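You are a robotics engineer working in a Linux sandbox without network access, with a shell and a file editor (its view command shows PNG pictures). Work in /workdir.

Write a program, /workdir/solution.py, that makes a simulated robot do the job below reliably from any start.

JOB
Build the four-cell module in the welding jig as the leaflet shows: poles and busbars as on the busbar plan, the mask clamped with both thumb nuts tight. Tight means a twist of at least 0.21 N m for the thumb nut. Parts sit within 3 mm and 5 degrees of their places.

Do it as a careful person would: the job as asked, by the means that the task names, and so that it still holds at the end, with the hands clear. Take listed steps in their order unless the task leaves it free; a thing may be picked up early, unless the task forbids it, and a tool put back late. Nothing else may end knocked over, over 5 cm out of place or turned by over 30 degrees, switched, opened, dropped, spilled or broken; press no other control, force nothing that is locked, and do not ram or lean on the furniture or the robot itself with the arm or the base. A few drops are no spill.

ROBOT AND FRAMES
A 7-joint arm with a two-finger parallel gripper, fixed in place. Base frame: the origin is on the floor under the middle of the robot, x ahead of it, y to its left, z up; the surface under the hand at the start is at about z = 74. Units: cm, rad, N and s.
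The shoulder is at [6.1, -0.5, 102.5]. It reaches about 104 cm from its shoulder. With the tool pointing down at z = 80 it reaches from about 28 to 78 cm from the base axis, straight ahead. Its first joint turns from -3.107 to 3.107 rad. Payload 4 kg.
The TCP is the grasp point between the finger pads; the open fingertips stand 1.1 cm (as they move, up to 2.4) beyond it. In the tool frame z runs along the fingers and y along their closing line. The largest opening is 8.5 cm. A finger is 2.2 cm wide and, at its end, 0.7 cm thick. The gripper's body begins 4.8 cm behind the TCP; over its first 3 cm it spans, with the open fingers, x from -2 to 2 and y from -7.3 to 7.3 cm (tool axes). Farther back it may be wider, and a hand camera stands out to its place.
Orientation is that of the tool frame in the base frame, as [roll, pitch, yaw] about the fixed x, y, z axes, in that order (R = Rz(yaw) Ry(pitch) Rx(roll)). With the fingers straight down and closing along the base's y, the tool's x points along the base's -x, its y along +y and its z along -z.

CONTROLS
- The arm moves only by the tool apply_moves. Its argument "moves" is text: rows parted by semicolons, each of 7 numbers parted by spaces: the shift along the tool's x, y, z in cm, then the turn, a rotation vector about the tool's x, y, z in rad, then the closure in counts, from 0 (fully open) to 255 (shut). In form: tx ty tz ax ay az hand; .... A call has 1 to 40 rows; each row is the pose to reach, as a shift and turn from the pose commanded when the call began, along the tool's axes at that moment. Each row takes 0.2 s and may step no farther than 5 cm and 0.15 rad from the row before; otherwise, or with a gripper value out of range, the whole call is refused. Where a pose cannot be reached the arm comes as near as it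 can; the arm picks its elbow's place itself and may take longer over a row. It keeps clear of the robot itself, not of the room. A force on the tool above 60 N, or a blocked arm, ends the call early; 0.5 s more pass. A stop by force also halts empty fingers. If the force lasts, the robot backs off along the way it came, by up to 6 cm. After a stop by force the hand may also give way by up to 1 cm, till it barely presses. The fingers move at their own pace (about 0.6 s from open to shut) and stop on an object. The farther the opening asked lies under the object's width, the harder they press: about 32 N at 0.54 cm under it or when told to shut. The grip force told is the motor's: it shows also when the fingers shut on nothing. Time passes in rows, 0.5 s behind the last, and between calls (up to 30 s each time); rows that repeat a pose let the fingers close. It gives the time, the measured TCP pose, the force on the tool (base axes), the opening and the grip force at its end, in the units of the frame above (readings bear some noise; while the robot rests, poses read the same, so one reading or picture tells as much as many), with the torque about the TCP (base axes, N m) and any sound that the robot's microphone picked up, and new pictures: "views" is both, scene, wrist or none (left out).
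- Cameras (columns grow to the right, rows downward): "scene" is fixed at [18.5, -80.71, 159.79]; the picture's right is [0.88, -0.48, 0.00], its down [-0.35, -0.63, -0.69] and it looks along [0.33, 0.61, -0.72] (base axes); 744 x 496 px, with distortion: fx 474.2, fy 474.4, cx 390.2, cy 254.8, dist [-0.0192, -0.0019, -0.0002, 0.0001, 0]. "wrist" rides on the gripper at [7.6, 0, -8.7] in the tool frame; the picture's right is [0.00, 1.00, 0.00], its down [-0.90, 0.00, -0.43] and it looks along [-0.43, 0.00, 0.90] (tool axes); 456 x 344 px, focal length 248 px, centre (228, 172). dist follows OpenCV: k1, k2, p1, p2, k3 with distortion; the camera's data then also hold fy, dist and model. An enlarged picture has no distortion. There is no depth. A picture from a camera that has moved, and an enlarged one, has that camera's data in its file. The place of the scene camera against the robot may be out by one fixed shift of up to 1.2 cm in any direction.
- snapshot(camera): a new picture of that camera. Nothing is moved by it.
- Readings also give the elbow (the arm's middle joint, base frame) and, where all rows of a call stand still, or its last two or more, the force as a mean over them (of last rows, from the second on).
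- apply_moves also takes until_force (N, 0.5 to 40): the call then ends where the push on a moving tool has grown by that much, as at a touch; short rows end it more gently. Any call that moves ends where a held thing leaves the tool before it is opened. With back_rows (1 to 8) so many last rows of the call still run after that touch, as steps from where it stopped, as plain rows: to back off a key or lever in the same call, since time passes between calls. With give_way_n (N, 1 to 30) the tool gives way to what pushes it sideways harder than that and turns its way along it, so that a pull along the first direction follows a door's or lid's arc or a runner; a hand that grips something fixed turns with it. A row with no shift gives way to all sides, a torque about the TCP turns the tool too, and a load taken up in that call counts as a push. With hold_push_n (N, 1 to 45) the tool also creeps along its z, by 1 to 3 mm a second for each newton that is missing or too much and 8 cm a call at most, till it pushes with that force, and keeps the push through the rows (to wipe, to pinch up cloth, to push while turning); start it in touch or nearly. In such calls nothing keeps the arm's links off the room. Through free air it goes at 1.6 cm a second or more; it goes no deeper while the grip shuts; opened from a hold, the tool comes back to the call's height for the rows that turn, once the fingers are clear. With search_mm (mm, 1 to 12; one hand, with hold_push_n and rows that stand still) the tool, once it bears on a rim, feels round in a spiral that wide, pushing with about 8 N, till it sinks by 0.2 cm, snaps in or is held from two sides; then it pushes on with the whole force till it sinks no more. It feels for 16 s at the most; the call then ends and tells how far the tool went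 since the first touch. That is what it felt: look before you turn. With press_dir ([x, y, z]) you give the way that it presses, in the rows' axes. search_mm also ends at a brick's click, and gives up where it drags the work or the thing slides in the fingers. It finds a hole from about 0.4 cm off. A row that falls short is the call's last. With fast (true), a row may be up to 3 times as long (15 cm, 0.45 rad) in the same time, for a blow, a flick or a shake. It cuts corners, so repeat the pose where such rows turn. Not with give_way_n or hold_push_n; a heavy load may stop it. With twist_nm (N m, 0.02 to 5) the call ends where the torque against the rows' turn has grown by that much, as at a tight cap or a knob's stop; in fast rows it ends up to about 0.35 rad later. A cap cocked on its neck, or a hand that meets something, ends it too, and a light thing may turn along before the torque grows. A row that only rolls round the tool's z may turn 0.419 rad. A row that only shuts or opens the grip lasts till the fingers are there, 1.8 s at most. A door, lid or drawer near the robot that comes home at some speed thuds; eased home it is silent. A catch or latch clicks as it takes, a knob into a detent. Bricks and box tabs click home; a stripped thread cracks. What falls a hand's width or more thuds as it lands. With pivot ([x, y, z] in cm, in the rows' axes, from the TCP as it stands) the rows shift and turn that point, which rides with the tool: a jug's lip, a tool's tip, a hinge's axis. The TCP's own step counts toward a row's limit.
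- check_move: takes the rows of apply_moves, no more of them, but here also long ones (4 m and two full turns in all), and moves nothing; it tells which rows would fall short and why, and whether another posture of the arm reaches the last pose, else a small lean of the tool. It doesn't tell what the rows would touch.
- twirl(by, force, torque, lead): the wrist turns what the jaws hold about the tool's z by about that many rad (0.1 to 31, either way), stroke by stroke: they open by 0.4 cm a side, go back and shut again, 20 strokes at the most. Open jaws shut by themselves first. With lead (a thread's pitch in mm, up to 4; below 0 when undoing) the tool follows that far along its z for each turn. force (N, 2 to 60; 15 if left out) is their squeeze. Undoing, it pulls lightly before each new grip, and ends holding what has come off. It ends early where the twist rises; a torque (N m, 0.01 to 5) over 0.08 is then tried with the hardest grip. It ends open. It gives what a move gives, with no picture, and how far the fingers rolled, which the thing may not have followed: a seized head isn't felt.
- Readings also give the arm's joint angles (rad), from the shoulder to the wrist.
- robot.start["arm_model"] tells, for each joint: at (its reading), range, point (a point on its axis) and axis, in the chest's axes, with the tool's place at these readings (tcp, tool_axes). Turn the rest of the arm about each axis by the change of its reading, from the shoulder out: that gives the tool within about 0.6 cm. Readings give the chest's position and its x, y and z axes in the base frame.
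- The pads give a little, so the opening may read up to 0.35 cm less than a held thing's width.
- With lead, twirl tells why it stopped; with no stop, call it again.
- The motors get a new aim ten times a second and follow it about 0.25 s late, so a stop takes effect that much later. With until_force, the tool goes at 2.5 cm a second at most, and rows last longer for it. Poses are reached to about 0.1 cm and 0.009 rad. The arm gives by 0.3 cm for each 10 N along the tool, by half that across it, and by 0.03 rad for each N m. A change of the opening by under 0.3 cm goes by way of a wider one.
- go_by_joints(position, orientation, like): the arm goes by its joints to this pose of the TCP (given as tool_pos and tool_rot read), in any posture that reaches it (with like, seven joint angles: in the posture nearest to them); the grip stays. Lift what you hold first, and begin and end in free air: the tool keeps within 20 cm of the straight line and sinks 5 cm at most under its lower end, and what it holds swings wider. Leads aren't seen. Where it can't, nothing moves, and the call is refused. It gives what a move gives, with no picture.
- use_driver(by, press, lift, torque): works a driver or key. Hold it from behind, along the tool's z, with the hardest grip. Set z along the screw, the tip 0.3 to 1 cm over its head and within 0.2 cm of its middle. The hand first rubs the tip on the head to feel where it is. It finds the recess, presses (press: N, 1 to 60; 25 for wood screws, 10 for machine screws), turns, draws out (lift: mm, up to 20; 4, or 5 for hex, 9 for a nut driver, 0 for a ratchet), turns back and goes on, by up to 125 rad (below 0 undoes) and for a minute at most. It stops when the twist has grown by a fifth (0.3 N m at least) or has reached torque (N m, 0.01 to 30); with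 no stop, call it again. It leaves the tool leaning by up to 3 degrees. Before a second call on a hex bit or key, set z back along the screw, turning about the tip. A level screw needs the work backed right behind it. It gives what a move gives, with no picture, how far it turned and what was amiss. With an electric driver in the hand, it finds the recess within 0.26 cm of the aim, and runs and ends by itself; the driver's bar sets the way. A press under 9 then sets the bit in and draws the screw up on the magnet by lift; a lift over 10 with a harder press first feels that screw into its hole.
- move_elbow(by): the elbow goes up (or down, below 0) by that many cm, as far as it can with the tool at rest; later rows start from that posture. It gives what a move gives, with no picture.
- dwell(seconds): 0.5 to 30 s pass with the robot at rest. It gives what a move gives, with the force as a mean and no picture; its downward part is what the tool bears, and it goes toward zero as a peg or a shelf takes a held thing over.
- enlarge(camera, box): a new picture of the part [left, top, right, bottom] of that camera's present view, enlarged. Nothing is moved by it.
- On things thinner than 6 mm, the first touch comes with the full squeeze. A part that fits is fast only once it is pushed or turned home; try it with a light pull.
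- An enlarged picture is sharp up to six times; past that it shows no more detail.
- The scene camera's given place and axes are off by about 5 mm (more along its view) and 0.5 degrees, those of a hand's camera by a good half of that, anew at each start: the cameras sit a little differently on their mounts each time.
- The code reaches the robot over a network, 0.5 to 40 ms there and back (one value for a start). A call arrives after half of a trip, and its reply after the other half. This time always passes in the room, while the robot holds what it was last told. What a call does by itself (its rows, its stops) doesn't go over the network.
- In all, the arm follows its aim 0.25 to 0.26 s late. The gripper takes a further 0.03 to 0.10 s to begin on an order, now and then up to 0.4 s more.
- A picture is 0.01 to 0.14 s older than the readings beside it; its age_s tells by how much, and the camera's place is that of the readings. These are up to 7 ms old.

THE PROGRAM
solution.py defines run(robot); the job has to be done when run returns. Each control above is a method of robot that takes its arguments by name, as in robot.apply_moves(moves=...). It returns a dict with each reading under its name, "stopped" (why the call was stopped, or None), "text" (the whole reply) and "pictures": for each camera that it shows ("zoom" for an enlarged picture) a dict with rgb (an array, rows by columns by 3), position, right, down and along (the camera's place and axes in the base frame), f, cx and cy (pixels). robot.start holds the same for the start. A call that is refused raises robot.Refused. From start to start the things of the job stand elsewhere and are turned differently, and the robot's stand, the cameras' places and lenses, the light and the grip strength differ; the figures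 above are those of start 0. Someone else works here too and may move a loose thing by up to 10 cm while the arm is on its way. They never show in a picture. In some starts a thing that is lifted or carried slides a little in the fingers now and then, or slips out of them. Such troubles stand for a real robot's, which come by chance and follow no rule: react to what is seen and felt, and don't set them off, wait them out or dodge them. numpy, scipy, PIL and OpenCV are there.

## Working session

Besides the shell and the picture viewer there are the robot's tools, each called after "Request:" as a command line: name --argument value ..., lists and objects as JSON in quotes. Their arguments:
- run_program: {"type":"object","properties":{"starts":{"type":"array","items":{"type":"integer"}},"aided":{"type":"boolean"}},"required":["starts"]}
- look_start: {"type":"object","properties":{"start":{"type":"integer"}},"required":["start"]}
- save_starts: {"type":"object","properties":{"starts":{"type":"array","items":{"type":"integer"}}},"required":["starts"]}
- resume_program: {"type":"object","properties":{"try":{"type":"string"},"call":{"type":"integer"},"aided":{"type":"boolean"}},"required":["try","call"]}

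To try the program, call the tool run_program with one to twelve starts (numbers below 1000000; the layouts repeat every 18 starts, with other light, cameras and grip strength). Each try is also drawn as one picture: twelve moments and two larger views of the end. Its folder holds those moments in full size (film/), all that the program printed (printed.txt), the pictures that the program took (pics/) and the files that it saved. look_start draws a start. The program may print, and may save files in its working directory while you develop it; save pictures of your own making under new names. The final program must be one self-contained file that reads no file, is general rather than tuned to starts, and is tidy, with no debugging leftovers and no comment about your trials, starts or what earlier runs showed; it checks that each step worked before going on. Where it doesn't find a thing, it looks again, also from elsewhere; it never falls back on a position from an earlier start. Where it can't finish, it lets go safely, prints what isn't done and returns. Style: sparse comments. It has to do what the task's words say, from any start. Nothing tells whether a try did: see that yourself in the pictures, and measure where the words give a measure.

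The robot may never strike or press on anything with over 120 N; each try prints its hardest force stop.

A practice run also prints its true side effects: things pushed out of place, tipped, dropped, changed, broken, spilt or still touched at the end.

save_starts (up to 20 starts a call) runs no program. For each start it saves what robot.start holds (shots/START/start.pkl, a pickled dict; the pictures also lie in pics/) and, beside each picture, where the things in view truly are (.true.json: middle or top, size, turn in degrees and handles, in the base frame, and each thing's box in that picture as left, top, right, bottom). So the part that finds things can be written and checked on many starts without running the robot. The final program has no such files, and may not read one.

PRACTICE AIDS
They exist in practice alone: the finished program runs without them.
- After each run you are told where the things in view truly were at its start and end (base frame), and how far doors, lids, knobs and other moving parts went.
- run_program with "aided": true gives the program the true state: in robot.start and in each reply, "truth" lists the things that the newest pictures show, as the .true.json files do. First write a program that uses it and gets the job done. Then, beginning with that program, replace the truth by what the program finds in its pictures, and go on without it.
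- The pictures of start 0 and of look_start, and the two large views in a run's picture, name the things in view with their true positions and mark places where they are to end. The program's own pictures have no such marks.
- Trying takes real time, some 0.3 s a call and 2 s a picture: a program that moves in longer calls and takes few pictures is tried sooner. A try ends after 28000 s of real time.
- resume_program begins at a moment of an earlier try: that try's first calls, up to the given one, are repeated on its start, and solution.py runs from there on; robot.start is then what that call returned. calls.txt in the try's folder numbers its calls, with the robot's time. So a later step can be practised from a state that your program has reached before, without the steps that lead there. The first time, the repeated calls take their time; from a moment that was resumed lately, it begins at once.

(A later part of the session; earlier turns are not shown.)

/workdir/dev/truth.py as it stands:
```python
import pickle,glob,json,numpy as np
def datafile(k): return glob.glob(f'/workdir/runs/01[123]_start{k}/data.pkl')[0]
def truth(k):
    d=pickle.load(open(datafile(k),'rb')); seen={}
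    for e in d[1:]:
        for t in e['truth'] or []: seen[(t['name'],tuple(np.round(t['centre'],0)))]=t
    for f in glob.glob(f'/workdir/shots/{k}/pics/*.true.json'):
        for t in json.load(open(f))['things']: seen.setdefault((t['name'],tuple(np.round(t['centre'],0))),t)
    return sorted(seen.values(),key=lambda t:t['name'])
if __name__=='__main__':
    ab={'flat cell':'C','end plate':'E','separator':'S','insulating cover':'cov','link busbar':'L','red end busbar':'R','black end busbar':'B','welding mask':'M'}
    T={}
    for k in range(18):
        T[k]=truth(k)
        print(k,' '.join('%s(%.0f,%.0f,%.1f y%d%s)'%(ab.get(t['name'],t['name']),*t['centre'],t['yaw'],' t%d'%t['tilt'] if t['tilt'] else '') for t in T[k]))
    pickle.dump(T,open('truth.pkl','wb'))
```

```bash
cd /workdir/dev; cat g_move.py h_plan.py
```

```text
# ---------------------------------------------------------------- moving about and looking

CRUISE = 19.0


class Mover:
    """Takes the hand across the table, clear of what stands there, and keeps the bench up to date."""

    def __init__(self, robot):
        self.robot, self.arm, self.bench = robot, Arm(robot), Bench()
        self.held = None

    def room(self, poses, opening, held=None, but=None):
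        """The gap that the hand and what it holds leave at each of the poses."""
        scene = self.bench.scene(but)
        gaps = clearance(hand_shape(opening, True), poses, scene)
        return gaps if held is None else np.minimum(gaps, clearance(held.shape, poses @ held.T, scene))

    def way_up(self, T, opening, held=None, but=None):
        """A path from T to the height at which the hand crosses the table, or None."""
        low = lowest(hand_shape(opening, True), T)
        if held is not None:
            low = min(low, lowest(held.shape, T @ held.T))
        rise = self.bench.ground + CRUISE - low
        if rise <= 0:
            return [T]
        inward = -self.arm.outward(T[:3, 3])
        ways = [[rise * EZ]] + [[min(first, rise) * EZ, rise * EZ + back * inward]
                                for back in (4, 8, 13, 18) for first in (12, 7, 3, 0.5)]
        ways.insert(5, [rise * T[:3, 2] / min(T[2, 2], -0.5)])
        best, best_gap = None, -0.15
        for way in ways:
            path = [T] + [shifted(T, shift) for shift in way]
            if all(self.arm.reaches(P) for P in path[1:]):
                poses = dense(path)
                gaps = self.room(poses, opening, held, but)
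                wanted = np.minimum(gaps[0] + 0.08 * np.arange(len(poses)), 1.2)
                if np.all(gaps >= wanted - 0.05):
                    return path
                if gaps.min() - min(gaps[0], 0.3) > best_gap:
                    best, best_gap = path, gaps.min() - min(gaps[0], 0.3)
        return best

    def check_hold(self):
        held = self.held
        if held is not None and (self.arm.width < 0.6 * held.reading - 0.05 or "left" in (self.arm.reply["stopped"] or "")):
            self.held = None
            raise Trouble("the %s slipped out of the fingers" % held.shape.name, apply(self.arm.aim @ held.T, held.shape.middle))

    def go(self, path, speed=3.5, **options):
        """Follows a path; anything but the touch that was asked for is trouble."""
        done = self.arm.follow(path, speed, **options)
        self.check_hold()
        if not done and not options:
            raise Trouble("the arm was stopped: %s" % (self.arm.reply["stopped"] or "out of reach"))
        return done

    def travel(self, T):
        arm, opening = self.arm, self.arm.width
        up, down = (self.way_up(P, opening, self.held) for P in (arm.aim, T))
        if down is None:
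            raise Trouble("there is no free way to the place")
        up = up or [arm.aim, backed(arm.aim, 10)]
        spin = arm.present_spin()
        spin += wrap(arm.spin(up[-1]) - spin)
        routes = []
        for bow in ((0, 0), (0, 4), (-6, 2), (-6, 8), (6, 4), (-14, 6), (-14, 14)):
            path = arm.arc(up[-1], down[-1], spin, arm.spin(down[-1]), bow)
            merit_ = min(self.room(np.array(path), opening, self.held).min(), 1.8)
            routes.append((merit_ - 2 * (not all(arm.reaches(P) for P in path[:-1])), path))
            if routes[-1][0] >= 1.8:
                break
        merit_, path = max(routes, key=lambda route: round(route[0], 1))
        if merit_ < -1.7:
            raise Trouble("there is no free way across the table")
        self.go(up[1:] + path + down[-2::-1])

    def picture(self, target=None, radius=None):
        """The wrist camera's whole view, or the part of it round a point."""
        if target is None:
            return View(self.robot.snapshot(camera="wrist")["pictures"]["wrist"], self.arm.width)
        whole = self.robot.start["pictures"]["wrist"]
        size = np.array(whole["rgb"].shape[1::-1])
        local = apply(inv(self.arm.measured() @ CAMERA_MOUNT @ View.fix), target)
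        half = np.clip(radius / local[2] * whole["f"] / size[1], 1 / 12, 0.5) * size
        centre = np.clip(local[:2] / local[2] * whole["f"] + size / 2, half, size - half)
        box = np.round(np.r_[centre - half, centre + half]).astype(int).tolist()
        return View(self.robot.enlarge(camera="wrist", box=box)["pictures"]["zoom"], self.arm.width)

    def viewpoint(self, target, distance, spin, slant=(0, 0)):
        """A tool pose from which the camera looks at the target; slant leans the tool outward and to the left."""
        out = self.arm.outward(target)
        for farther, more in itertools.product((0, 5, 10), (0, 0.2, -0.2, 0.4, 0.6)):
            z = unit(-EZ + (slant[0] + more) * out + slant[1] * np.cross(EZ, out))
            T = self.arm.with_spin(target - 18 * z, z, spin)
            T = shifted(T, target - apply(T @ CAMERA_MOUNT, (distance + farther) * unit([0, -0.12, 1])))
            if self.arm.allows(T, 0.5) and self.room(T[None], MAX_OPENING)[0] > 2.5 and self.way_up(T, MAX_OPENING):
                return T
        return None

    def look_round(self, target, distance, stations, shots):
        """Pictures from several sides; a station is (spin, slant) and a shot is (point, radius)."""
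        if abs(stations[0][0] - self.arm.present_spin()) > abs(stations[-1][0] - self.arm.present_spin()):
            stations = stations[::-1]
        views = []
        for spin, slant in stations:
            T = self.viewpoint(target, distance, spin, slant)
            if T is not None:
                self.travel(T)
                self.arm.rest()
                views += [self.picture(*shot) for shot in shots]
        return views

    def survey(self, radius=46, turn=0.0):
        """Pictures of the whole table, in two sweeps that look opposite ways."""
        arm = self.arm
        sweeps = [[(angle, PI / 2 + turn) for angle in (1.05, 0.6, 0.15, -0.3, -0.75)],
                  [(angle, -PI / 2 + turn) for angle in (-1.15, -0.7, -0.25, 0.2, 0.65)]]
        views = []
        for angle, spin in sum(sweeps[::-1] if arm.present_spin() < 0 else sweeps, []):
            position = arm.shoulder * [1, 1, 0] + radius * heading(angle) + (self.bench.ground + 39) * EZ
            self.travel(arm.with_spin(position, -EZ, spin))
            views.append(self.picture())
        return views

    def calibrate(self, overview):
        """Fixes the jig's place and the camera's seat on the hand from close views of the jig."""
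        bench = self.bench
        middle = apply(bench.jig.T, [-0.5, 0, 4])
        stations = [(-2.2, (0.3, 0)), (-1.3, (0, 0.4)), (-0.4, (-0.15, -0.3)), (0.4, (0.45, 0)), (1.3, (0, -0.4)),
                    (2.2, (0, 0.25))]
        views = self.look_round(middle, 29, stations, [(middle, 12)])
        fit([bench.jig, bench.tray, bench.rack], views + overview, bench.scene(), (0.4, 0.2, 0.12, 0.1),
            LEVEL + [0, 0, 0.3, 0, 0, 0], calibrate=True)
        bench.table.T[2, 3] = bench.jig.T[2, 3] - 1.2
        bench.tray.T[2, 3] = bench.rack.T[2, 3] = bench.ground + 0.8

    def look_for_busbars(self, centre, radius, ground=None):
        middle = np.r_[centre[:2], (ground or self.bench.ground) + 1.5]
        stations = [(-1.4, (0, 0)), (0.1, (0.25, 0)), (1.5, (0, 0))]
        views = self.look_round(middle, 27, stations, [(middle, radius)])
        self.bench.find_parts(BUSBARS, views, middle, radius, ground)

    def look_again(self, place, radius=15):
        """Looks at a part of the table from all round, forgets what has gone and finds what is missing."""
        bench = self.bench
        self.arm.set_opening(MAX_OPENING)
        middle = np.r_[place[:2], bench.ground + 4]
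        stations = [(-2.2, (0.3, 0)), (-0.8, (0, 0.25)), (0.8, (0, -0.25)), (2.2, (0.1, 0))]
        views = self.look_round(middle, 31, stations, [(middle, radius + 2)])
        if views:
            bench.review(views, [body for body in bench.loose if np.linalg.norm((body.middle - middle)[:2]) < radius])
            bench.find_parts(STOCK, views, middle, radius)

    def search_table(self, shapes):
        """Looks for missing parts all over the table: from high up, then patch by patch."""
        bench = self.bench
        self.arm.set_opening(MAX_OPENING)
        views = self.survey(52, 0.5)
        bench.review(views, [body for body in bench.loose if body.shape not in BUSBARS])
        bench.find_parts(STOCK, views)
        patches = list(bench.places(20, beyond=-6))
        while patches and not any(body.shape in shapes for body in bench.loose):
            patches.sort(key=lambda patch: -np.linalg.norm(patch - self.arm.aim[:2, 3]))
            self.look_again(patches.pop())

    def take_stock(self):
        bench = self.bench
        self.arm.set_opening(MAX_OPENING)
        views = self.survey()
        bench.find_fixtures(views)
        bench.find_parts([CELL, PLATE], views)
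        self.calibrate(views)
        bench.find_parts([SEPARATOR], views, bench.rack.middle, 13)
        bench.find_parts([COVER, SEPARATOR, MASK, NUT], views)
        self.look_for_busbars(apply(bench.tray.T, [-6.5, 0, 0]), 13)


# ---------------------------------------------------------------- choosing a grip

Grip = collections.namedtuple("Grip", "T width")
Pick = collections.namedtuple("Pick", "grip opening run merit")

# The grip in which a part is fitted: the fingertips' height on it, the closing direction and the width.
FITTING = {CELL: (7.6, EY, 5.4), PLATE: (7.6, EY, 6.2), SEPARATOR: (7.6, EX, 0.3), COVER: (-0.15, EY, 5.4),
           MASK: (0.8, EY, 5.4), NUT: (0.3, EY, 2.72), LINK: (0.12, EY, 1.8), RED_BAR: (0.12, EY, 1.8),
           BLACK_BAR: (0.12, EY, 1.8)}
MAX_LEAN = 1.1


def make_grip(tip, approach, closing, width):
    return Grip(pose(tip - tip_reach(width) * approach, axes(approach, closing)), width)


@functools.cache
def fitting_grips(shape):
    height, closing, width = FITTING[shape]
    turns = np.arange(0, 2 * PI - 0.01, PI / 12 if shape is NUT else PI)
    shifts = (0, 1.5, -1.5, 3, -3) if shape in (COVER, MASK) else (0,)
    slants = (0, 0.2, -0.2, 0.4, -0.4) if shape in (PLATE, COVER, MASK) else (0,)
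    grips = [make_grip(np.array([x, 0, height + 1.1 * abs(slant)]) + 1.5 * slant * EX * (shape is PLATE),
                       np.sin(slant) * EX - np.cos(slant) * EZ, rot(turn * EZ) @ closing, width)
             for turn, x, slant in itertools.product(turns, shifts, slants)]
    if shape is SEPARATOR:
        # One that has fallen over is taken by its long edges, with the hand aslant.
        for face, side, slant, beyond in itertools.product((EX, -EX), (EY, -EY), (0.75, 0.95), (0.17, 0.8)):
            tip = 8.8 * EZ + (beyond - 1.1 * np.sin(slant)) * face
            grips.append(make_grip(tip, np.cos(slant) * face - np.sin(slant) * EZ, side, 6.2))
    return grips


@functools.cache
def turning_grips(shape):
    """Grips from all sides, for a part that has to be set down anew before it can be fitted."""
    size = shape.high - shape.low
    if shape is NUT:
        holds = [(heading(angle), size[0], 0.84 * EZ) for angle in np.arange(0, PI, PI / 12)]
        holds.append((EZ, size[2], 0.84 * EZ))
    elif shape in BUSBARS:
        holds = [(EX, size[0], 0.1 * EZ), (EY, size[1], 0.45 * EZ)]
    elif shape in (COVER, MASK):
        holds = [(EY, size[1], np.array([x, 0, shape.blocks[0, 2]])) for x in (0, 3, -3, 6, -6)]
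    else:
        holds = [(axis, axis @ size, height * EZ) for axis in (EX, EY) for height in (8.6, 7.0, 5.5, 3.5)]
    grips = []
    for (closing, width, centre), side, beyond in itertools.product(holds, (1, -1), (1.2, 0.7, 0.3, 0.0, -0.5)):
        for angle in np.arange(0, 2 * PI - 0.01, PI / 16):
            approach = rot(angle * closing) @ (EX if closing[2] else -EZ)
            if beyond >= 0 or np.abs(approach).max() < 0.9 and shape.radius > 5:
                grips.append(make_grip(centre + beyond * approach, approach, side * closing, width))
    return grips


@functools.cache
def skew_grips(shape):
    """Grips on two opposite edges of a part that lies flat and is too far off for the hand to stand square."""
    if shape not in (COVER, MASK, CELL, PLATE):
        return []
    centre, half = shape.blocks[0, :3], shape.blocks[0, 3:6]
    along, through = (EX, EZ) if shape in (COVER, MASK) else (EZ, EX)
    grips = []
    for skew, slant, shift, face in itertools.product((0.12, -0.12, 0.2, -0.2, 0.27, -0.27, 0.34, -0.34),
                                                      np.arange(-3, 4) * 0.2, np.arange(-2, 3) * 0.25, (1, -1)):
        closing, inward = (rot(skew * along) @ axis for axis in (EY, face * through))
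        edge = np.sign(closing) * half * (1 - along)
        upper = -edge * np.sign(face * through @ edge) @ inward
        for bite, side in itertools.product((0.9, 0.5), (1, -1)):
            width = 2 * edge @ closing - max(-2 * upper - bite, 0) * np.tan(abs(skew))
            tip = centre + shift * half * along + (upper + bite - 1.1 * abs(np.sin(slant))) * inward
            grips.append(make_grip(tip, np.cos(slant) * inward + np.sin(slant) * along, side * closing, width))
    return grips


class Planner(Mover):
    """Decides how a part is gripped and where it is carried to."""

    setbacks = 0

    def rated(self, body, grip):
        """The pick with this grip on the body where it is, or None."""
        T = body.T @ grip.T
        if lean(T) > MAX_LEAN or not self.arm.allows(T, 0.3) or self.room(T[None], grip.width, but=body)[0] < -0.08:
            return None
        if body.shape is not NUT and clearance(hand_shape(grip.width + 0.15, True), T, [body])[0] < 0:
            return None
        depth = tip_reach(grip.width) - lowest(body.shape, inv(grip.T))
        run = min(depth, 4.5) + 1.2
        poses = np.array([backed(T, d) for d in np.arange(0.25, run + 0.5, 0.75)])
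        options = []
        for spare in (2.2, 1.5, 1.0, 0.6):
            opening = min(grip.width + spare, MAX_OPENING)
            options.append((min(self.room(poses, opening, but=body).min(), (opening - grip.width) / 2), opening))
        play, opening = max(options, key=lambda option: round(option[0], 1))
        if play < 0.05 or not self.arm.reaches(poses[-1]):
            return None
        off_centre = np.linalg.norm(apply(inv(grip.T), body.shape.middle)[:2])
        skew = 0 if body.shape is NUT else np.arccos(min(np.abs(grip.T[:3, 1]).max(), 1))
        return Pick(grip, opening, run, 2 * min(play, 0.7) + 0.5 * min(depth, 2.5) - 0.12 * off_centre - 3 * skew
                    - 0.1 * abs(self.arm.spin(T)) - lean(T) ** 2)

    def picks(self, body, grips):
        """The picks that these grips allow; setbacks shuffle their merits, so that another one gets tried."""
        luck = np.random.default_rng(self.setbacks).normal(size=len(grips)) * 0.12 * self.setbacks
        picks = [(self.rated(body, grip), bonus) for grip, bonus in zip(grips, luck)]
        return [pick._replace(merit=pick.merit + bonus) for pick, bonus in picks if pick is not None]

    def feasible(self, body, pick):
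        T = body.T @ pick.grip.T
        return (self.way_up(backed(T, pick.run), pick.opening) is not None
                and self.way_up(T, pick.grip.width, Body(body.shape, inv(pick.grip.T)), body) is not None)

    def leads_on(self, body, P):
        """Whether the body, if it were left at P, could be gripped to be fitted or to be set upright."""
        if P[2, 2] > 0.9 or body.shape is SEPARATOR:
            grips = fitting_grips(body.shape)
        else:
            grips = [grip for grip in turning_grips(body.shape) if lean(grip.T) < 0.9 and lean(P @ grip.T) < 0.9]
        T, body.T = body.T, P
        picks = (self.rated(body, grip) for grip in grips)
        result = any(pick is not None and self.feasible(body, pick) for pick in picks)
        body.T = T
        return result

    def free_spots(self, body):
        """Bare places on the table within easy reach, the roomiest first."""
        bench = self.bench
        places = bench.places(3.0)
        places = places[bench.inset(places) > 8]
        reach = np.linalg.norm(places - self.arm.shoulder[:2], axis=1)
        points = np.column_stack([places, np.full(len(places), bench.ground + 0.4)])
        others = [other for other in bench.scene(body) if other is not bench.table]
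        free = clearance(DOT, placed(DOT, points, UPRIGHT), others, 10)
        score = free - 0.25 * np.maximum(np.abs(reach - 51) - 7, 0) - 0.08 * np.linalg.norm(points - body.middle, axis=1)
        score[(free < 4) | (reach > 68) | (reach < 28)] = -np.inf
        spots = []
        while len(spots) < 8 and np.isfinite(score.max()):
            spots.append(points[np.argmax(score)] - 0.4 * EZ)
            score[np.linalg.norm(points - spots[-1], axis=1) < 8] = -np.inf
        return spots

    def resting_place(self, body, grip, rest, spots):
        """A pose on the table in which the part can be left from this grip, or None."""
        shape, bench = body.shape, self.bench
        held = Body(shape, inv(grip.T))
        low = lowest(shape, pose(rotation=rest))
        if lowest(hand_shape(grip.width, True), pose(rotation=rest) @ grip.T) < low - 0.3:
            return None
        corners = np.array(list(itertools.product(*zip(shape.low, shape.high))))
        options = []
        for (rank, spot), yaw in itertools.product(enumerate(spots), np.arange(0, 2 * PI, PI / 8)):
            P = placed(shape, spot[None], rot(yaw * EZ) @ rest)[0]
            P[2, 3] = spot[2] - low
            T = P @ grip.T
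            if self.arm.allows(T, 2) and bench.inset(apply(P, corners)[:, :2]).min() > 3:
                out = self.arm.outward(spot)
                options.append((0.25 * rank + 0.2 * abs(self.arm.spin(T)) + out @ (P[:3, 2] - T[:3, 2]), P))
        others = [other for other in bench.scene(body) if other is not bench.table]
        hand = hand_shape(min(grip.width + 1.5, MAX_OPENING), True)
        for _, P in sorted(options, key=lambda option: option[0]):
            T = P @ grip.T
            poses = np.array([backed(T, d) for d in (0, 1.5, 3, 5)])
            if (clearance(shape, P, others)[0] > 2 and clearance(hand, poses, others).min() > 1.5
                    and self.way_up(shifted(T, 0.4 * EZ), grip.width, held, body) and self.leads_on(body, P)):
                return P
        return None

    def rests(self, shape):
        """The ways in which a part may be left on the table, the most useful first."""
        if shape is SEPARATOR:
            return [ON_FACE, ON_FACE.T]
        if shape in (CELL, PLATE):
            return [UPRIGHT, ON_FACE, ON_FACE.T, ON_EDGE, ON_EDGE.T]
        return [UPRIGHT, ON_EDGE, ON_EDGE.T]

    def seat_merit(self, seat, grip, body):
        """How well a seat suits a grip: the camera sees most from the side of the jig's middle. None if not at all."""
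        T = seat @ grip.T
        if not self.arm.allows(T) or lean(T) > MAX_LEAN or self.room(T[None], grip.width, but=body)[0] < -0.2:
            return None
        toward = (self.bench.jig.T[:3, 3] - T[:3, 3]) @ T[:3, 0]
        return np.clip(0.1 * toward, -0.6, 0.6) - 2 * max(abs(self.arm.spin(T)) - 2.0, 0) - 5 * lean(T)

    def plan(self, body, seats):
        """How to take the body: the pick, and the seat or else the resting place that it is carried to."""
        options = [(pick, seat, self.seat_merit(seat, pick.grip, body))
                   for pick in self.picks(body, fitting_grips(body.shape)) for seat in seats]
        options = [(pick.merit + merit_, pick, seat) for pick, seat, merit_ in options if merit_ is not None]
        for _, pick, seat in sorted(options, key=lambda option: -option[0])[:40]:
            if self.feasible(body, pick):
                return pick, seat, True
        spots = self.free_spots(body)
        for grips in (turning_grips, skew_grips):
            picks = self.picks(body, grips(body.shape))
            for rest in self.rests(body.shape):
                leans = [lean(pose(rotation=rest) @ pick.grip.T) for pick in picks]
                ranked = sorted((angle ** 2 - pick.merit, i) for i, (angle, pick) in enumerate(zip(leans, picks))
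                                if angle < MAX_LEAN)
                for pick in (picks[i] for _, i in ranked[:60]):
                    if self.feasible(body, pick):
                        place = self.resting_place(body, pick.grip, rest, spots)
                        if place is not None:
                            return pick, place, False
        raise Trouble("the %s cannot be gripped where it is" % body.shape.name, body.middle)
```

```bash
cd /workdir/dev; cat i_handle.py j_job.py x_dev.py t.sh v.py
```

```text
# ---------------------------------------------------------------- picking up and setting down

SQUARE_HOLD = np.array([0.3, 0.03, 0.2, 0.004, 0.1, 0.004])
SKEW_HOLD = np.array([0.4, 0.2, 0.4, 0.15, 0.15, 0.02])


class Handler(Planner):
    """Picks parts up and sets them down."""

    def approach(self, T):
        """Goes straight to a pose nearby if that way is free."""
        poses = dense([self.arm.aim, T])
        gaps = self.room(poses, self.arm.width, self.held)
        turn = abs(self.arm.spin(T) - self.arm.present_spin())
        if gap(poses[0], T)[0] < 20 and turn < 0.8 and gaps.min() > min(gaps[0], gaps[-1], 1) - 0.1:
            self.go([T], 2.5)
        else:
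            self.travel(T)

    def expect(self, body, views):
        if not self.bench.confirm(body, views):
            raise Trouble("the %s is no longer where it was" % body.shape.name, body.middle)

    def look_from_afar(self, body, pick):
        """Makes sure from a safe height that the body and the tall things round it are still in their places."""
        arm = self.arm
        T = backed(body.T @ pick.grip.T, pick.run)
        far = [P for P in (backed(T, d) for d in (11, 8, 5, 2)) if arm.reaches(P) and self.way_up(P, MAX_OPENING)
               and self.room(P[None], MAX_OPENING)[0] > 1]
        self.travel(far[0] if far else self.way_up(T, pick.opening)[-1])
        arm.rest()
        tall = [other for other in self.bench.loose if other is not body and other.shape in (CELL, PLATE)
                and np.linalg.norm(other.middle - body.middle) < 22 and not self.setbacks]
        views = [self.picture() if tall else self.picture(body.middle, body.shape.radius + 1.5)]
        self.expect(body, views)
        for other in tall:
            if self.bench.exposure(other, views) > 0.7:
                self.expect(other, views)
        return views

    def close_on(self, body, pick, views):
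        """Looks once more from close by, puts the fingers round the body and shuts them."""
        arm = self.arm
        arm.set_opening(pick.opening)
        self.approach(backed(body.T @ pick.grip.T, pick.run))
        arm.rest()
        close = [self.picture(body.middle, body.shape.radius + 0.5)]
        self.expect(body, close)
        self.bench.confirm(body, close + views)
        T = body.T @ pick.grip.T
        self.go([backed(T, pick.run - 0.3), T], 0.5, until_force=8)
        if gap(arm.aim, T)[0] > 0.45:
            self.go([backed(arm.aim, pick.run)], 1.0)
            raise Trouble("the fingers met something beside the %s" % body.shape.name, body.middle)
        arm.set_opening(0)
        width = arm.width
        if abs(width - pick.grip.width) > 0.45:
            arm.set_opening(pick.opening)
            self.go([backed(arm.aim, pick.run)], 1.0)
            raise Trouble("the grip on the %s is %.1f cm wide" % (body.shape.name, width), body.middle)

    def take(self, body, seats):
        """Grips the body and lifts it. Returns where it is to go and whether that is its seat."""
        arm = self.arm
        views = self.look_from_afar(body, self.plan(body, seats)[0])
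        pick, goal, final = self.plan(body, seats)
        self.close_on(body, pick, views)
        self.bench.loose.remove(body)
        self.held = Body(body.shape, inv(pick.grip.T), True)
        self.held.width, self.held.reading = pick.grip.width, arm.width
        if not self.go([shifted(arm.aim, 2.6 * EZ)], 0.5, until_force=20):
            self.bench.loose.append(self.let_go())
            raise Trouble("the %s does not come free" % body.shape.name, body.middle)
        return goal, final

    def measure_hold(self, anew=False):
        """Finds the part's pose between the fingers; anew, it also allows for its having slid."""
        held, arm = self.held, self.arm
        arm.rest()
        self.check_hold()
        radius = min(held.shape.radius, 9) + (1.5 if anew else 0.6)
        view = self.picture(apply(arm.aim @ held.T, held.shape.middle), radius)
        square = np.abs(held.T[1, :3]).max() > 0.998 or held.shape is NUT
        slack, scene = SQUARE_HOLD if square else SKEW_HOLD, self.bench.scene()
        before = held.T
        fit([held], [view], scene, (0.5, 0.25, 0.1), slack)
        if anew or held.score < 0.6:
            for T in slid_poses(held.shape, before, view, square):
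                other = Body(held.shape, T, True)
                fit([other], [view], scene, (0.4, 0.2, 0.1), slack)
                if other.score > held.score + 0.06:
                    held.T, held.score = other.T, other.score
        if held.score < 0.4:
            held.T = before
            arm.rest()
            self.check_hold()
            raise Trouble("the %s is not seen in the fingers" % held.shape.name, arm.aim[:3, 3])
        return view

    def let_go(self, run=4.0):
        """Opens the fingers and backs away from the part, which is returned as it then stands."""
        arm, held = self.arm, self.held
        body = Body(held.shape, arm.measured() @ held.T)
        poses = np.array([backed(arm.aim, d) for d in (0.3, 1, 2, 3)])
        openings = [min(held.width + spare, MAX_OPENING) for spare in (1.6, 1.1, 0.7)]
        self.held = None
        arm.set_opening(max(openings, key=lambda opening: round(min(self.room(poses, opening).min(), 0.2), 2)))
        self.go([backed(arm.aim, run)], 0.8)
        return body

    def set_down(self, place):
        self.travel(shifted(place, 4 * EZ) @ inv(self.held.T))
        self.measure_hold(True)
        T = place @ inv(self.held.T)
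        if not self.arm.reaches(T) or lowest(hand_shape(self.held.width, True), T) < self.bench.ground - 0.5:
            T = shifted(self.arm.aim, (self.bench.ground - lowest(self.held.shape, self.arm.aim @ self.held.T)) * EZ)
        self.go([shifted(T, 2 * EZ)], 1.0)
        if self.go([shifted(T, 0.6 * EZ)], 0.5, until_force=8):
            self.go([shifted(T, -0.6 * EZ)], 0.12, until_force=3)
        self.bench.loose.append(self.let_go(5))

    def put_aside(self):
        """Leaves the held part on a bare place of the table."""
        held = self.held
        body, grip = Body(held.shape, self.arm.aim @ held.T), Grip(inv(held.T), held.width)
        spots = self.free_spots(body)
        for rest in self.rests(held.shape) + [UPRIGHT, body.T[:3, :3]]:
            if lean(pose(rotation=rest) @ grip.T) < MAX_LEAN:
                place = self.resting_place(body, grip, rest, spots)
                if place is not None:
                    return self.set_down(place)
        raise Trouble("there is no place to put the %s down" % held.shape.name)


# ---------------------------------------------------------------- the job

# Heights above its seat at which a part enters something narrow.
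GATES = {PLATE: (WALL_TOP,), SEPARATOR: (WALL_TOP,), CELL: (STACK_TOP, 9.8, WALL_TOP), COVER: (1.0, 0.4),
         LINK: (0.6,), RED_BAR: (0.6,), BLACK_BAR: (0.6,), MASK: (2.1, 0.45), NUT: (1.5,)}
NUDGES = [(0, 0), (0, 0), (0, 1), (0, -1), (1, 0), (-1, 0), (0, 2), (0, -2)]
QUARTER = rot(PI / 2 * EZ)
MASK_SEAT = BOSS_TOP + 0.15
PATIENCE = 7

# The module in the order of the leaflet, in the jig's frame: x to the back, y to the left.
STEPS = (
    [(PLATE, pose([0, y, 0], QUARTER)) for y in PLATE_SEATS]
    + [(SEPARATOR, pose([0, y, 0], QUARTER)) for y in SLOT_SEATS]
    + [(CELL, pose([0, y, 0], QUARTER.T if k % 2 else QUARTER)) for k, y in enumerate(CELL_SEATS)]
    + [(COVER, pose([0, 0, STACK_TOP], QUARTER))]
    + [(LINK, pose([x * POLE_ROW, y, BOSS_TOP], QUARTER)) for x, y in zip((1, -1, 1), SLOT_SEATS)]
    + [(shape, pose([-POLE_ROW, y, BOSS_TOP], QUARTER)) for shape, y in ((RED_BAR, 5.92), (BLACK_BAR, -5.92))]
    + [(MASK, pose([0, 0, MASK_SEAT], QUARTER))]
    + [(NUT, pose([0, y, MASK_SEAT + 1.9])) for y in POST_SEATS]
)


class Builder(Handler):
    """Fits the parts one after the other."""

    def seats(self, shape, seat):
        """The poses that count as the seat."""
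        seat = self.bench.jig.T @ seat
        if shape is NUT:
            return [seat @ pose(rotation=rot(angle * EZ)) for angle in np.arange(0, 2 * PI, PI / 6)]
        return [seat] if shape is CELL else [seat, seat @ HALF_TURN]

    def sits(self, body, seats):
        apart = np.linalg.norm(body.middle - apply(seats[0], body.shape.middle))
        return apart < 0.28 and min(gap(body.T, seat)[1] for seat in seats) < (0.3 if body.shape is NUT else 0.07)

    def choose(self, shape, seats):
        """The part of this shape to be fitted next: one that is in the way, or else the handiest."""
        bench = self.bench
        if not any(body.shape is shape for body in bench.loose):
            self.search_table([shape])
        bodies = [body for body in bench.loose if body.shape is shape]
        bodies.sort(key=lambda body: np.linalg.norm(body.middle - self.arm.shoulder) - 50 * body.T[2, 2]
                    - 200 * (clearance(shape, body.T, [bench.jig])[0] < 1))
        for body in bodies[:-1]:
            try:
                self.plan(body, seats)
                return body
            except Trouble:
                pass
        if not bodies:
            raise Trouble("no %s is in sight" % shape.name)
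        return bodies[-1]

    def fetch(self, shape, seats):
        """Ends with such a part in the grip that it is fitted in; returns its seat."""
        body = self.choose(shape, seats)
        for _ in range(5):
            goal, final = self.take(body, seats)
            if final:
                return goal
            self.set_down(goal)
            body = self.bench.loose[-1]
        raise Trouble("the %s could not be set upright" % shape.name, body.middle)

    def height(self, seat):
        return (self.arm.measured() @ self.held.T)[2, 3] - seat[2, 3]

    def line_up(self, goal):
        """Brings the held part to a pose close by, checking in pictures."""
        corners = np.array([self.held.shape.low, self.held.shape.high * [1, 1, 0]])
        T = goal @ inv(self.held.T)
        for _ in range(2):
            self.go([T], 0.8)
            view = self.measure_hold()
            if np.abs(apply(view.tool @ self.held.T, corners) - apply(goal, corners))[:, :2].max() < 0.09:
                break
            T = goal @ inv(self.held.T) @ blend(np.eye(4), inv(view.tool) @ self.arm.aim, 0.4)
        else:
            self.go([T], 0.8)

    def hover(self, seat):
        """Carries the part to just above its seat."""
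        held = self.held
        self.travel(shifted(seat, (GATES[held.shape][0] + 3.5) * EZ) @ inv(held.T))
        self.measure_hold(True)
        T = seat @ inv(held.T)
        if not self.arm.allows(T) or self.room(T[None], held.width)[0] < -0.35 or lean(T) > 0.1 and held.shape is NUT:
            raise Trouble("the %s sits askew in the fingers" % held.shape.name)

    def lower(self, seat):
        """Lowers the part, slowly where it is narrow, till something bears it."""
        for gate in GATES[self.held.shape] + (0,):
            for level, speed, force in ((gate + 0.35, 0.5, 9), (gate - 0.45, 0.12, 5)):
                drop = self.height(seat) - level
                if drop > 0.2 and not self.go([shifted(self.arm.aim, -drop * EZ)], speed, until_force=force):
                    return

    def insert(self, seat):
        shape = self.held.shape
        level = GATES[shape][0] + 0.4
        for nudge in NUDGES:
            self.line_up(shifted(seat, np.r_[0.12 * np.array(nudge), level]))
            self.lower(seat)
            if self.height(seat) > 0.15:
                self.measure_hold()
            if self.height(seat) < 0.2:
                return
            level = self.height(seat) + 0.5
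            self.go([shifted(self.arm.aim, 0.5 * EZ)], 0.5)
        self.go([shifted(self.arm.aim, (GATES[shape][0] + 1 - level) * EZ)], 0.6)
        raise Trouble("the %s does not go in" % shape.name, seat[:3, 3])

    def screw_on(self, seat):
        arm = self.arm
        self.line_up(shifted(seat, 1.9 * EZ))
        self.go([shifted(arm.aim, -1.5 * EZ)], 0.1, until_force=4)
        for _ in range(4):
            reply = arm.run("twirl", by=31, force=15, torque=0.3, lead=1.25)
            if reply["stopped"]:
                break

    def inspect(self, body, seats):
        """Checks in a picture that the part which was let go sits in its seat."""
        self.arm.rest()
        view = self.picture(apply(body.T, [0, 0, body.shape.high[2] - 1]), min(body.shape.radius, 9) + 0.6)
        fit([body], [view], self.bench.scene(), (0.4, 0.2, 0.1), np.array([0.2, 0.2, 0.2, 0.05, 0.05, 0.05]))
        if body.score < 0.4 or not self.sits(body, seats):
            self.bench.loose.append(body)
            raise Trouble("the %s is not seen in its seat" % body.shape.name, body.middle)

    def mount(self, shape, seat):
        """Returns the part once it sits in its seat."""
        seats = self.seats(shape, seat)
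        for body in self.bench.loose:
            if body.shape is shape and shape is not NUT and self.sits(body, seats):
                self.bench.loose.remove(body)
                return body
        seat = self.fetch(shape, seats)
        self.hover(seat)
        if shape is NUT:
            self.screw_on(seat)
        else:
            self.insert(seat)
        body = self.let_go()
        self.inspect(body, seats)
        body.T = seat
        return body

    def recover(self, trouble):
        if self.held is not None:
            self.put_aside()
        if trouble.place is not None:
            self.look_again(trouble.place)

    def build(self):
        self.take_stock()
        mounted, trouble = self.bench.mounted, None
        while len(mounted) < len(STEPS):
            try:
                if trouble is not None:
                    self.recover(trouble)
                mounted.append(self.mount(*STEPS[len(mounted)]))
                self.setbacks, trouble = 0, None
            except Trouble as setback:
                print("Setback: %s." % setback)
                self.setbacks, trouble = self.setbacks + 1, setback
                if self.setbacks >= PATIENCE:
                    raise
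        self.go(self.way_up(self.arm.aim, self.arm.width) or [backed(self.arm.aim, 8)])


def run(robot):
    Builder(robot).build()


# ================= development tracing (not part of the final program)
import time as _time, pickle as _pickle, traceback as _tb
np.set_printoptions(suppress=True, precision=2, linewidth=200)
_log = open("trace.txt", "w")
_st = dict(n=0, pic=0, depth=0, t=0.0)
def LOG(*a):
    print("%6.1f #%d" % (_st["t"], _st["n"]), " " * _st["depth"], *a, file=_log, flush=True)
def _p(T):
    return "%s r%s" % (T[:3, 3], np.round(np.degrees(rotvec(T[:3, :3])), 1))
class _Robot:
    def __init__(s, r): s.r, s.start, s.Refused = r, r.start, r.Refused
    def __getattr__(s, name):
        def call(**k):
            _st["n"] += 1
            r = getattr(s.r, name)(**k)
            _st["t"] = r.get("t", _st["t"])
            if name in ("snapshot", "enlarge"):
                _st["pic"] += 1
            else:
                opts = {a: b for a, b in k.items() if a != "moves"}
                if r.get("stopped") or "sound" in r["text"] or "reach" in r["text"] or name not in ("apply_moves", "dwell") or (opts and name != "dwell" and np.linalg.norm(r.get("ft_force", 0)) > 7):
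                    txt = r["text"] if name not in ("apply_moves", "dwell") or (r.get("stopped") and not opts) or "reach" in r["text"] or "sound" in r["text"] else (r["stopped"] or "")[:90]
                    txt = " | ".join(l for l in txt.split("\n") if not l.startswith(("t:", "tool_", "ft_", "moment", "width", "grasp_f", "joint an", "elbow", "chest")))
                    LOG(name, opts, np.array(r.get("tool_pos", 0)), "F", np.array(r.get("ft_force", 0)), "w", r.get("width"), txt)
            return r
        return call
_views = []
def _wrap(cls, name, after=None, quiet=False):
    old = getattr(cls, name)
    def new(self, *a, **k):
        if not quiet: LOG(name, *[x.shape.name + _p(x.T) if isinstance(x, Body) else x.name if isinstance(x, Shape) else "" for x in a])
        _st["depth"] += not quiet
        t = _time.process_time()
        try:
            r = old(self, *a, **k)
        except Trouble as e:
            if not getattr(e, "seen", 0): LOG("TROUBLE", name, e); e.seen = 1
            raise
        finally:
            _st["depth"] -= not quiet
        if after: after(self, r, *a)
        if quiet and _time.process_time() - t > 4: LOG(name, "cpu %.0f" % (_time.process_time() - t))
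        return r
    setattr(cls, name, new)
def _b(b): return (b.shape.name, b.T.copy(), b.held, b.score, getattr(b, "width", 0))
def _state(m):
    B = m.bench
    return dict(fix=View.fix, gain=View.gain, border=B.border, fixtures=[_b(b) for b in B.fixtures], loose=[_b(b) for b in B.loose],
                mounted=[_b(b) for b in B.mounted], held=m.held and _b(m.held), aim=m.arm.aim, grip=m.arm.grip)
def _keep(m, v, *a):
    c = v.reported
    _views.append(dict(n=_st["n"], pic=dict(rgb=cv2.imencode(".png", v.rgb)[1].tobytes(), f=v.f, cx=v.centre[0] + .5, cy=v.centre[1] + .5, position=c[:3, 3], along=c[:3, 2], down=c[:3, 1]), width=v.opening, state=_state(m)))
_states = {}
def _mark(m, *a): _states[_st["n"]] = _state(m)
_wrap(Mover, "picture", _keep, True)
def _stock(m, r):
    LOG("fix", _p(View.fix), "ground", m.bench.ground)
    for b in m.bench.scene(): LOG("  ", b.shape.name, _p(b.T), "%.2f" % b.score)
_wrap(Mover, "take_stock", _stock)
_wrap(Bench, "find_parts", lambda B, r, shapes, *a: LOG("missing", [(s.name, B.missing(s)) for s in shapes if B.missing(s)], "last", B.loose and B.loose[-1].shape.name + _p(B.loose[-1].T) + "%.2f" % B.loose[-1].score), True)
_wrap(Planner, "plan", lambda m, r, body, *a: LOG("plan final", r[2], "open %.1f/%.1f run %.1f lean %.2f/%.2f spin %.2f merit %.2f" % (r[0].opening, r[0].grip.width, r[0].run, lean(body.T @ r[0].grip.T), lean(r[1] @ r[0].grip.T), m.arm.spin(body.T @ r[0].grip.T), r[0].merit), "to", _p(r[1])), True)
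_wrap(Bench, "confirm", lambda m, r, body, *a: LOG("confirm", body.shape.name, r, _p(body.T), "%.2f" % body.score), True)
def _hold(m, v, *a):
    P = inv(m.bench.jig.T) @ v.tool @ m.held.T
    LOG("hold", m.held.T[:3, 3], "pitch %.1f" % np.degrees(np.arctan2(m.held.T[0, 2], -m.held.T[2, 2])), "%.2f" % m.held.score, "jig", P[:3, 3], "up", np.degrees(P[:2, 2]), "yaw %.1f" % np.degrees(np.arctan2(P[1, 0], P[0, 0])), "w", m.arm.width, "F", m.arm.force)
_wrap(Handler, "measure_hold", _hold, True)
for _n in ("take", "set_down", "put_aside"): _wrap(Handler, _n, _mark)
for _n in ("look_again", "search_table"): _wrap(Mover, _n, _mark)
_wrap(Handler, "let_go", lambda m, b, *a: LOG("left at", _p(inv(m.bench.jig.T) @ b.T)), True)
for _n in ("hover", "insert", "screw_on"): _wrap(Builder, _n, _mark)
_wrap(Builder, "lower", lambda m, r, seat: LOG("lowered to %.2f" % m.height(seat)), True)
_insp = Builder.inspect
def _i(m, b, seats):
    try: return _insp(m, b, seats)
    finally: LOG("inspect", b.shape.name, _p(inv(min(seats, key=lambda s: gap(s, b.T)[1])) @ b.T), "%.2f ev %.0f" % (b.score, getattr(b, "evidence", 0)))
Builder.inspect = _i
_wrap(Builder, "inspect", None, True)
_wrap(Builder, "recover", None)
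_mount = Builder.mount
def _f(m, *a):
    _mark(m); LOG("STEP", len(m.bench.mounted), a[0].name)
    try: return _mount(m, *a)
    except Trouble as e:
        if not getattr(e, "seen", 0): LOG("TROUBLE mount", e); e.seen = 1
        raise
Builder.mount = _f
_run = run
def run(robot):
    t = _time.time()
    try:
        _run(_Robot(robot))
    except Exception:
        LOG(_tb.format_exc()); print(_tb.format_exc()[-300:])
    finally:
        LOG("END real %.0f cpu %.0f" % (_time.time() - t, _time.process_time()))
        _pickle.dump(dict(views=_views, states=_states), open("trace.pkl", "wb"))
#!/bin/bash
# t.sh run_start 'from' 'to' [maxlines]
sed -n "/$2/,/$3/p" /workdir/runs/${1/_/_start}/trace.txt | sed 's/mean force: [^|]*| //; s/: the force on the tool.*//; s/apply_moves {.until_force.: /uf /; s/  */ /g; s/\[ /[/g; s/ \]/]/g; s/plan final/plan/' | uniq -f2 | cut -c1-${W:-170} | head -${4:-60}
import sys; sys.path.insert(0,'/workdir/dev')
from tools import *
a=sys.argv[1:]; sc=1.2; cols=3; plain=False; ims=[]
for x in a:
    if x.startswith('s='): sc=float(x[2:])
    elif x.startswith('c='): cols=int(x[2:])
    elif x=='p': plain=not plain
    elif '_' in x: run=x.replace('_','_start')
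    else: ims.append(over(run,int(x),sc,plain))
show(ims,min(cols,len(ims)))
```

```bash
cd /workdir/dev; cat tools.py plan_all.py find_all.py; ls /workdir /workdir/runs
```

```text
import sys,pickle,importlib.util,glob
import numpy as np,cv2
np.set_printoptions(suppress=True,precision=3,linewidth=170)
src=''.join(open(f).read() for f in sorted(glob.glob('/workdir/dev/[a-w]_*.py')))
open('/tmp/lib_all.py','w').write(src)
sys.path.insert(0,'/tmp')
from lib_all import *
import lib_all
def load(f,tag=None):
    return [View(d['pic'],d['width']) for d in pickle.load(open(f,'rb')) if tag is None or d['tag']==tag]
def ortho(v,c,w,h,res=0.03,u=-EY,up=EX,grid=1.0):
    # picture: right=u, up=up, centred at c
    a=(np.arange(int(w/res))+.5)*res-w/2; b=h/2-(np.arange(int(h/res))+.5)*res
    P=np.array(c,float)+a[None,:,None]*u+b[:,None,None]*up
    px,_=v.project(P); im=sample(v.rgb,px).copy(); im[~v.inside(px,0)]=0
    if grid:
        for k in np.arange(-int(w/2/grid),int(w/2/grid)+1):
            x=int((k*grid+w/2)/res); cv2.line(im,(x,0),(x,8 if k%5 else 16),(255,255,0),1)
        for k in np.arange(-int(h/2/grid),int(h/2/grid)+1):
            y=int((h/2-k*grid)/res); cv2.line(im,(0,y),(8 if k%5 else 16,y),(255,255,0),1)
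    return im
def show(ims,cols=3,f='/tmp/a.png',sc=1):
    ims=[cv2.resize(i,None,fx=sc,fy=sc,interpolation=cv2.INTER_AREA if sc<1 else cv2.INTER_CUBIC) if sc!=1 else i for i in ims]
    w=max(i.shape[1] for i in ims);h=max(i.shape[0] for i in ims)
    M=np.zeros((h*(-(-len(ims)//cols)),w*cols,3),np.uint8)
    for k,i in enumerate(ims): M[k//cols*h:k//cols*h+i.shape[0],k%cols*w:k%cols*w+i.shape[1]]=i
    cv2.imwrite(f,M[...,::-1])
def draw(v,bodies,scene=(),sc=2,crop=None):
    im=cv2.resize(v.rgb,None,fx=sc,fy=sc,interpolation=cv2.INTER_CUBIC)
    for b in bodies:
        e=Edges(b,v,list(scene)+[x for x in bodies if x not in scene],0.12)
        if not e.count: continue
        _,m,l=e.misses(0.06)
        for p,n,k in zip(e.pixels,e.normal,l):
            t=np.array([n[1],-n[0]])*1.5; c=(p+.5)*sc-.5
            cv2.line(im,tuple(((c-t)*16).astype(int)),tuple(((c+t)*16).astype(int)),(0,255,0) if k>.4 else (255,0,255),1,cv2.LINE_AA,4)
    return im
def fit_dims(make,P,free,body,views,scene=(),reaches=(0.4,0.25,0.15,0.1,0.1),slack=LEVEL,others=(),calibrate=False):
    P=dict(P); anchor=body.T.copy()
    for reach in reaches:
        body.shape=make(**P)
        if calibrate: fit([body]+list(others),views,scene,(reach,),slack,calibrate=True)
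        E=[e for e in (Edges(body,v,scene,reach) for v in views) if e.count]
        D=[]
        for e in E:
            T=body.seen_from(e.view); base=outline(body.shape,T,e.view.eye)[0]
            D.append(np.stack([(outline(make(**{**P,k:P[k]+1e-5}),T,e.view.eye)[0]-base)[e.index]/1e-5 for k in free],2) if len(E)<4 else None) if len(E)<4 else None
        if len(E)>=4:
            sh=[make(**{**P,k:P[k]+1e-5}) for k in free]; D=[]
            for e in E:
                T=body.seen_from(e.view); base=outline(body.shape,T,e.view.eye)[0]
                D.append(np.stack([(outline(s,T,e.view.eye)[0]-base)[e.index]/1e-5 for s in sh],2))
        for tol in reach*np.array([.7,.45,.3,.25,.25]):
            st=np.r_[slack**-2.,np.full(len(free),4.)]; H=np.diag(st); g=st*np.r_[offset(body.T,anchor,body.shape.middle),np.zeros(len(free))]
            ms=[]
            for e,d in zip(E,D):
                w,m,l=e.misses(tol); pull=e.pull(w); T=body.seen_from(e.view)
                fr=e.view.tool[:3,:3] if body.held else np.eye(3)
                J=np.hstack([pull@fr,np.cross(w-apply(T,body.shape.middle),pull)@fr,np.einsum('ni,nik->nk',pull@T[:3,:3],d)])
                W=e.weight*l**2/(.06**2+e.scale**2); H+=J.T@(J*W[:,None]); g+=J.T@(W*m); ms+=list(m[l>.3])
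            s=-np.linalg.solve(H,g)
            body.T=shifted(turned(body.T,s[3:6],body.middle),s[:3])
            for k,x in zip(free,s[6:]): P[k]+=x
            for e,d in zip(E,D): e.points=e.points+d@s[6:]
    body.shape=make(**P); sd=np.sqrt(np.diag(np.linalg.inv(H)))[6:]
    print(', '.join(f'{k}={P[k]:.3f}({x:.3f})' for k,x in zip(free,sd)),'| rms %.3f n %d/%d'%(np.sqrt(np.mean(np.square(ms))),len(ms),sum(e.count for e in E)),body.T[:3,3],np.degrees(rotvec(body.T[:3,:3])))
    return P
ALL={s.name:s for s in (TABLE,JIG,RACK,TRAY,LEAFLET,PLAN,CELL,PLATE,SEPARATOR,COVER,MASK,NUT,LINK,RED_BAR,BLACK_BAR)}
ALL.update({'flat cell':CELL,'insulating cover':COVER,'welding mask':MASK})
Z=lambda d:rot(np.radians(d)*EZ)
def world(k):
    View.fix,View.gain,border,L=pickle.load(open(f'/workdir/dev/world{k}.pkl','rb'))
    B=Bench(); B.border=border; B.fixtures=[]
    for n,T,s in L:
        b=Body(ALL[n],T); b.score=s; (B.loose if b.shape in STOCK else B.fixtures).append(b)
    B.table,B.jig,B.tray,B.rack=B.fixtures[:4]
    return B
def around(vs,p,r=9,n=6,px=200):
    out=[]
    for v in vs:
        u,d=v.project(np.array(p,float))
        if v.inside(u,0):
            h=r/d*v.f; M=np.array([[px/2/h,0,px/2-u[0]*px/2/h],[0,px/2/h,px/2-u[1]*px/2/h]]); out.append(cv2.warpAffine(v.rgb,M,(px,px),flags=cv2.INTER_CUBIC))
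    return (out+[np.zeros((px,px,3),np.uint8)]*n)[:n]
def mkbody(t):
    b=Body(ALL[t[0]],t[1].copy(),t[2]); b.score=t[3]; b.width=t[4]; return b
def mkbench(s):
    View.fix,View.gain=s['fix'],s['gain']
    B=Bench(); B.border=s['border']; B.fixtures,B.loose,B.mounted=([mkbody(t) for t in s[k]] for k in ('fixtures','loose','mounted'))
    if len(B.fixtures)>3: B.table,B.jig,B.tray,B.rack=B.fixtures[:4]
    return B,(s['held'] and mkbody(s['held']))
_tr={}
def trace(run):
    if run not in _tr: _tr[run]=pickle.load(open(glob.glob(f'/workdir/runs/{run}')[0]+'/trace.pkl','rb'))
    return _tr[run]
def tv(run,n):
    """view, bench, held at call n"""
    d=[v for v in trace(run)['views'] if v['n']>=n][0]
    pic=dict(d['pic']); pic['rgb']=cv2.imdecode(np.frombuffer(pic['rgb'],np.uint8),1)
    return (View(pic,d['width']),)+mkbench(d['state'])
def over(run,n,sc=1.3,plain=False):
    v,B,h=tv(run,n); bs=[b for b in B.scene() if b.shape is not TABLE]+([h] if h else [])
    im=draw(v,[] if plain else bs,bs,sc); cv2.putText(im,str(n),(3,15),0,.5,(255,255,0),1); return im
def topmap(B,extra=(),sc=4.2):
    im=np.full((int(85*sc),int(130*sc),3),255,np.uint8)
    px=lambda p:np.round(np.stack([(65-p[...,1])*sc,(100-p[...,0])*sc],-1)*16).astype(np.int32)
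    cv2.polylines(im,[px(B.border)],True,(0,150,0),1,cv2.LINE_AA,4)
    for r in (72,):
        cv2.polylines(im,[px(np.array([[6.1,-.5,0]+r*heading(a) for a in np.linspace(-1.2,1.2,50)]))],False,(255,0,0),1,cv2.LINE_AA,4)
    C={CELL:(0,0,255),PLATE:(0,0,0),COVER:(255,120,0),NUT:(200,160,0),MASK:(150,0,150),RED_BAR:(255,0,0)}
    for b in B.scene()[1:]+list(extra):
        for k in b.shape.blocks:
            P=apply(b.T,k[:3]+k[3:6]*np.array(list(itertools.product((1,-1),repeat=3))))
            cv2.polylines(im,[cv2.convexHull(px(P))],True,C.get(b.shape,(130,130,130)),1,cv2.LINE_AA,4)
    return im
import sys,time; sys.path.insert(0,'/workdir/dev')
from tools import *
class R: pass
for k in map(int,sys.argv[1:]):
    r=R(); r.start=pickle.load(open(f'/workdir/shots/{k}/start.pkl','rb'))
    m=Builder(r); B=m.bench=world(k); B.tray.T[2,3]=B.rack.T[2,3]=B.ground+.8
    for sh,p in zip((LINK,LINK,LINK,RED_BAR,BLACK_BAR),PEDESTALS): B.loose.append(Body(sh,B.tray.T@pose([*p,1],QUARTER)))
    for sh,seat in STEPS:
        seats=m.seats(sh,seat); t=time.time(); b=m.choose(sh,seats); line=''
        try:
            for i in range(5):
                p,g,f=m.plan(b,seats); T=b.T@p.grip.T
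                if not f or p.merit<1.2 or line: line+=' | %s %s open %.1f/%.1f lean %.2f/%.2f skew %.2f merit %.2f'%(b.middle.round(0),f,p.opening,p.grip.width,lean(T),lean(g@p.grip.T),np.arccos(np.abs(p.grip.T[:3,1]).max()),p.merit)
                b.T=g
                if f: break
        except Trouble as e: line+=' FAIL %s %s'%(b.middle,e); b.T=seats[0]
        B.loose.remove(b); B.mounted.append(b)
        if line: print(k,sh.name,line,'%.1fs'%(time.time()-t),flush=True)
import sys,time; sys.path.insert(0,'/workdir/dev')
from tools import *
from truth import datafile
TR=pickle.load(open('truth.pkl','rb'))
SH={'flat cell':CELL,'end plate':PLATE,'insulating cover':COVER,'separator':SEPARATOR,'welding mask':MASK,'thumb nut':NUT}
for k in map(int,sys.argv[1:]):
    View.fix=np.eye(4); vs=load(datafile(k),'survey')
    s=[t for t in TR[k] if t['name']=='separator']; s=max(s,key=lambda t:t['centre'][1])['centre']
    J=np.array([s[0]-3.5,s[1]-28.7,75.2])
    B=Bench(); t=time.time(); B.find_fixtures(vs)
    line='%d '%k+' '.join('%s %.2f'%(b.shape.name[:4],b.score) for b in B.fixtures[1:])
    for name,sh in SH.items():
        if sh is SEPARATOR: B.find_parts([sh],vs,B.rack.middle,13)
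        B.find_parts([sh],vs); bs=[b for b in B.loose if b.shape is sh]
        tr=[x for x in TR[k] if x['name']==name]; out=[]
        for b in bs:
            d=[np.linalg.norm(b.middle-x['centre']) for x in tr]+[99]; i=np.argmin(d); tl=np.degrees(np.arccos(np.clip(b.T[2,2],-1,1)))
            ok=d[i]<.5 and abs(tl-tr[i]['tilt'])<4
            out.append('%.2f%s'%(b.score,('t%d'%tl if tl>1 else '') if sh is NUT else '' if ok else ':#%d(%.1f,t%d/%d)'%(i,d[i],tl,tr[i]['tilt']) if d[i]<3 else str(b.middle.round(0).astype(int)).replace(' ',',')))
        line+=' | %s %s'%(sh.name[:3],' '.join(out)+' MISS'*B.missing(sh))
    print(line,'%.0fs'%(time.time()-t),flush=True)
    pickle.dump((View.fix,View.gain,B.border,[(b.shape.name,b.T,b.score) for b in B.scene()]),open(f'/workdir/dev/world{k}.pkl','wb'))
/workdir:
__pycache__
dev
pics
runs
shots
solution.py
start0

/workdir/runs:
002_start0
003_start0
004_start0
006_start0
007_start0
008_start0
009_start0
010_start0
011_start0
011_start1
011_start10
011_start6
012_start11
012_start12
012_start13
012_start14
012_start16
012_start2
012_start3
012_start4
012_start5
012_start7
012_start8
012_start9
013_start15
013_start17
014_start13
014_start2
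014_start7
015_start0
015_start13
015_start15
015_start2
015_start3
015_start7
```

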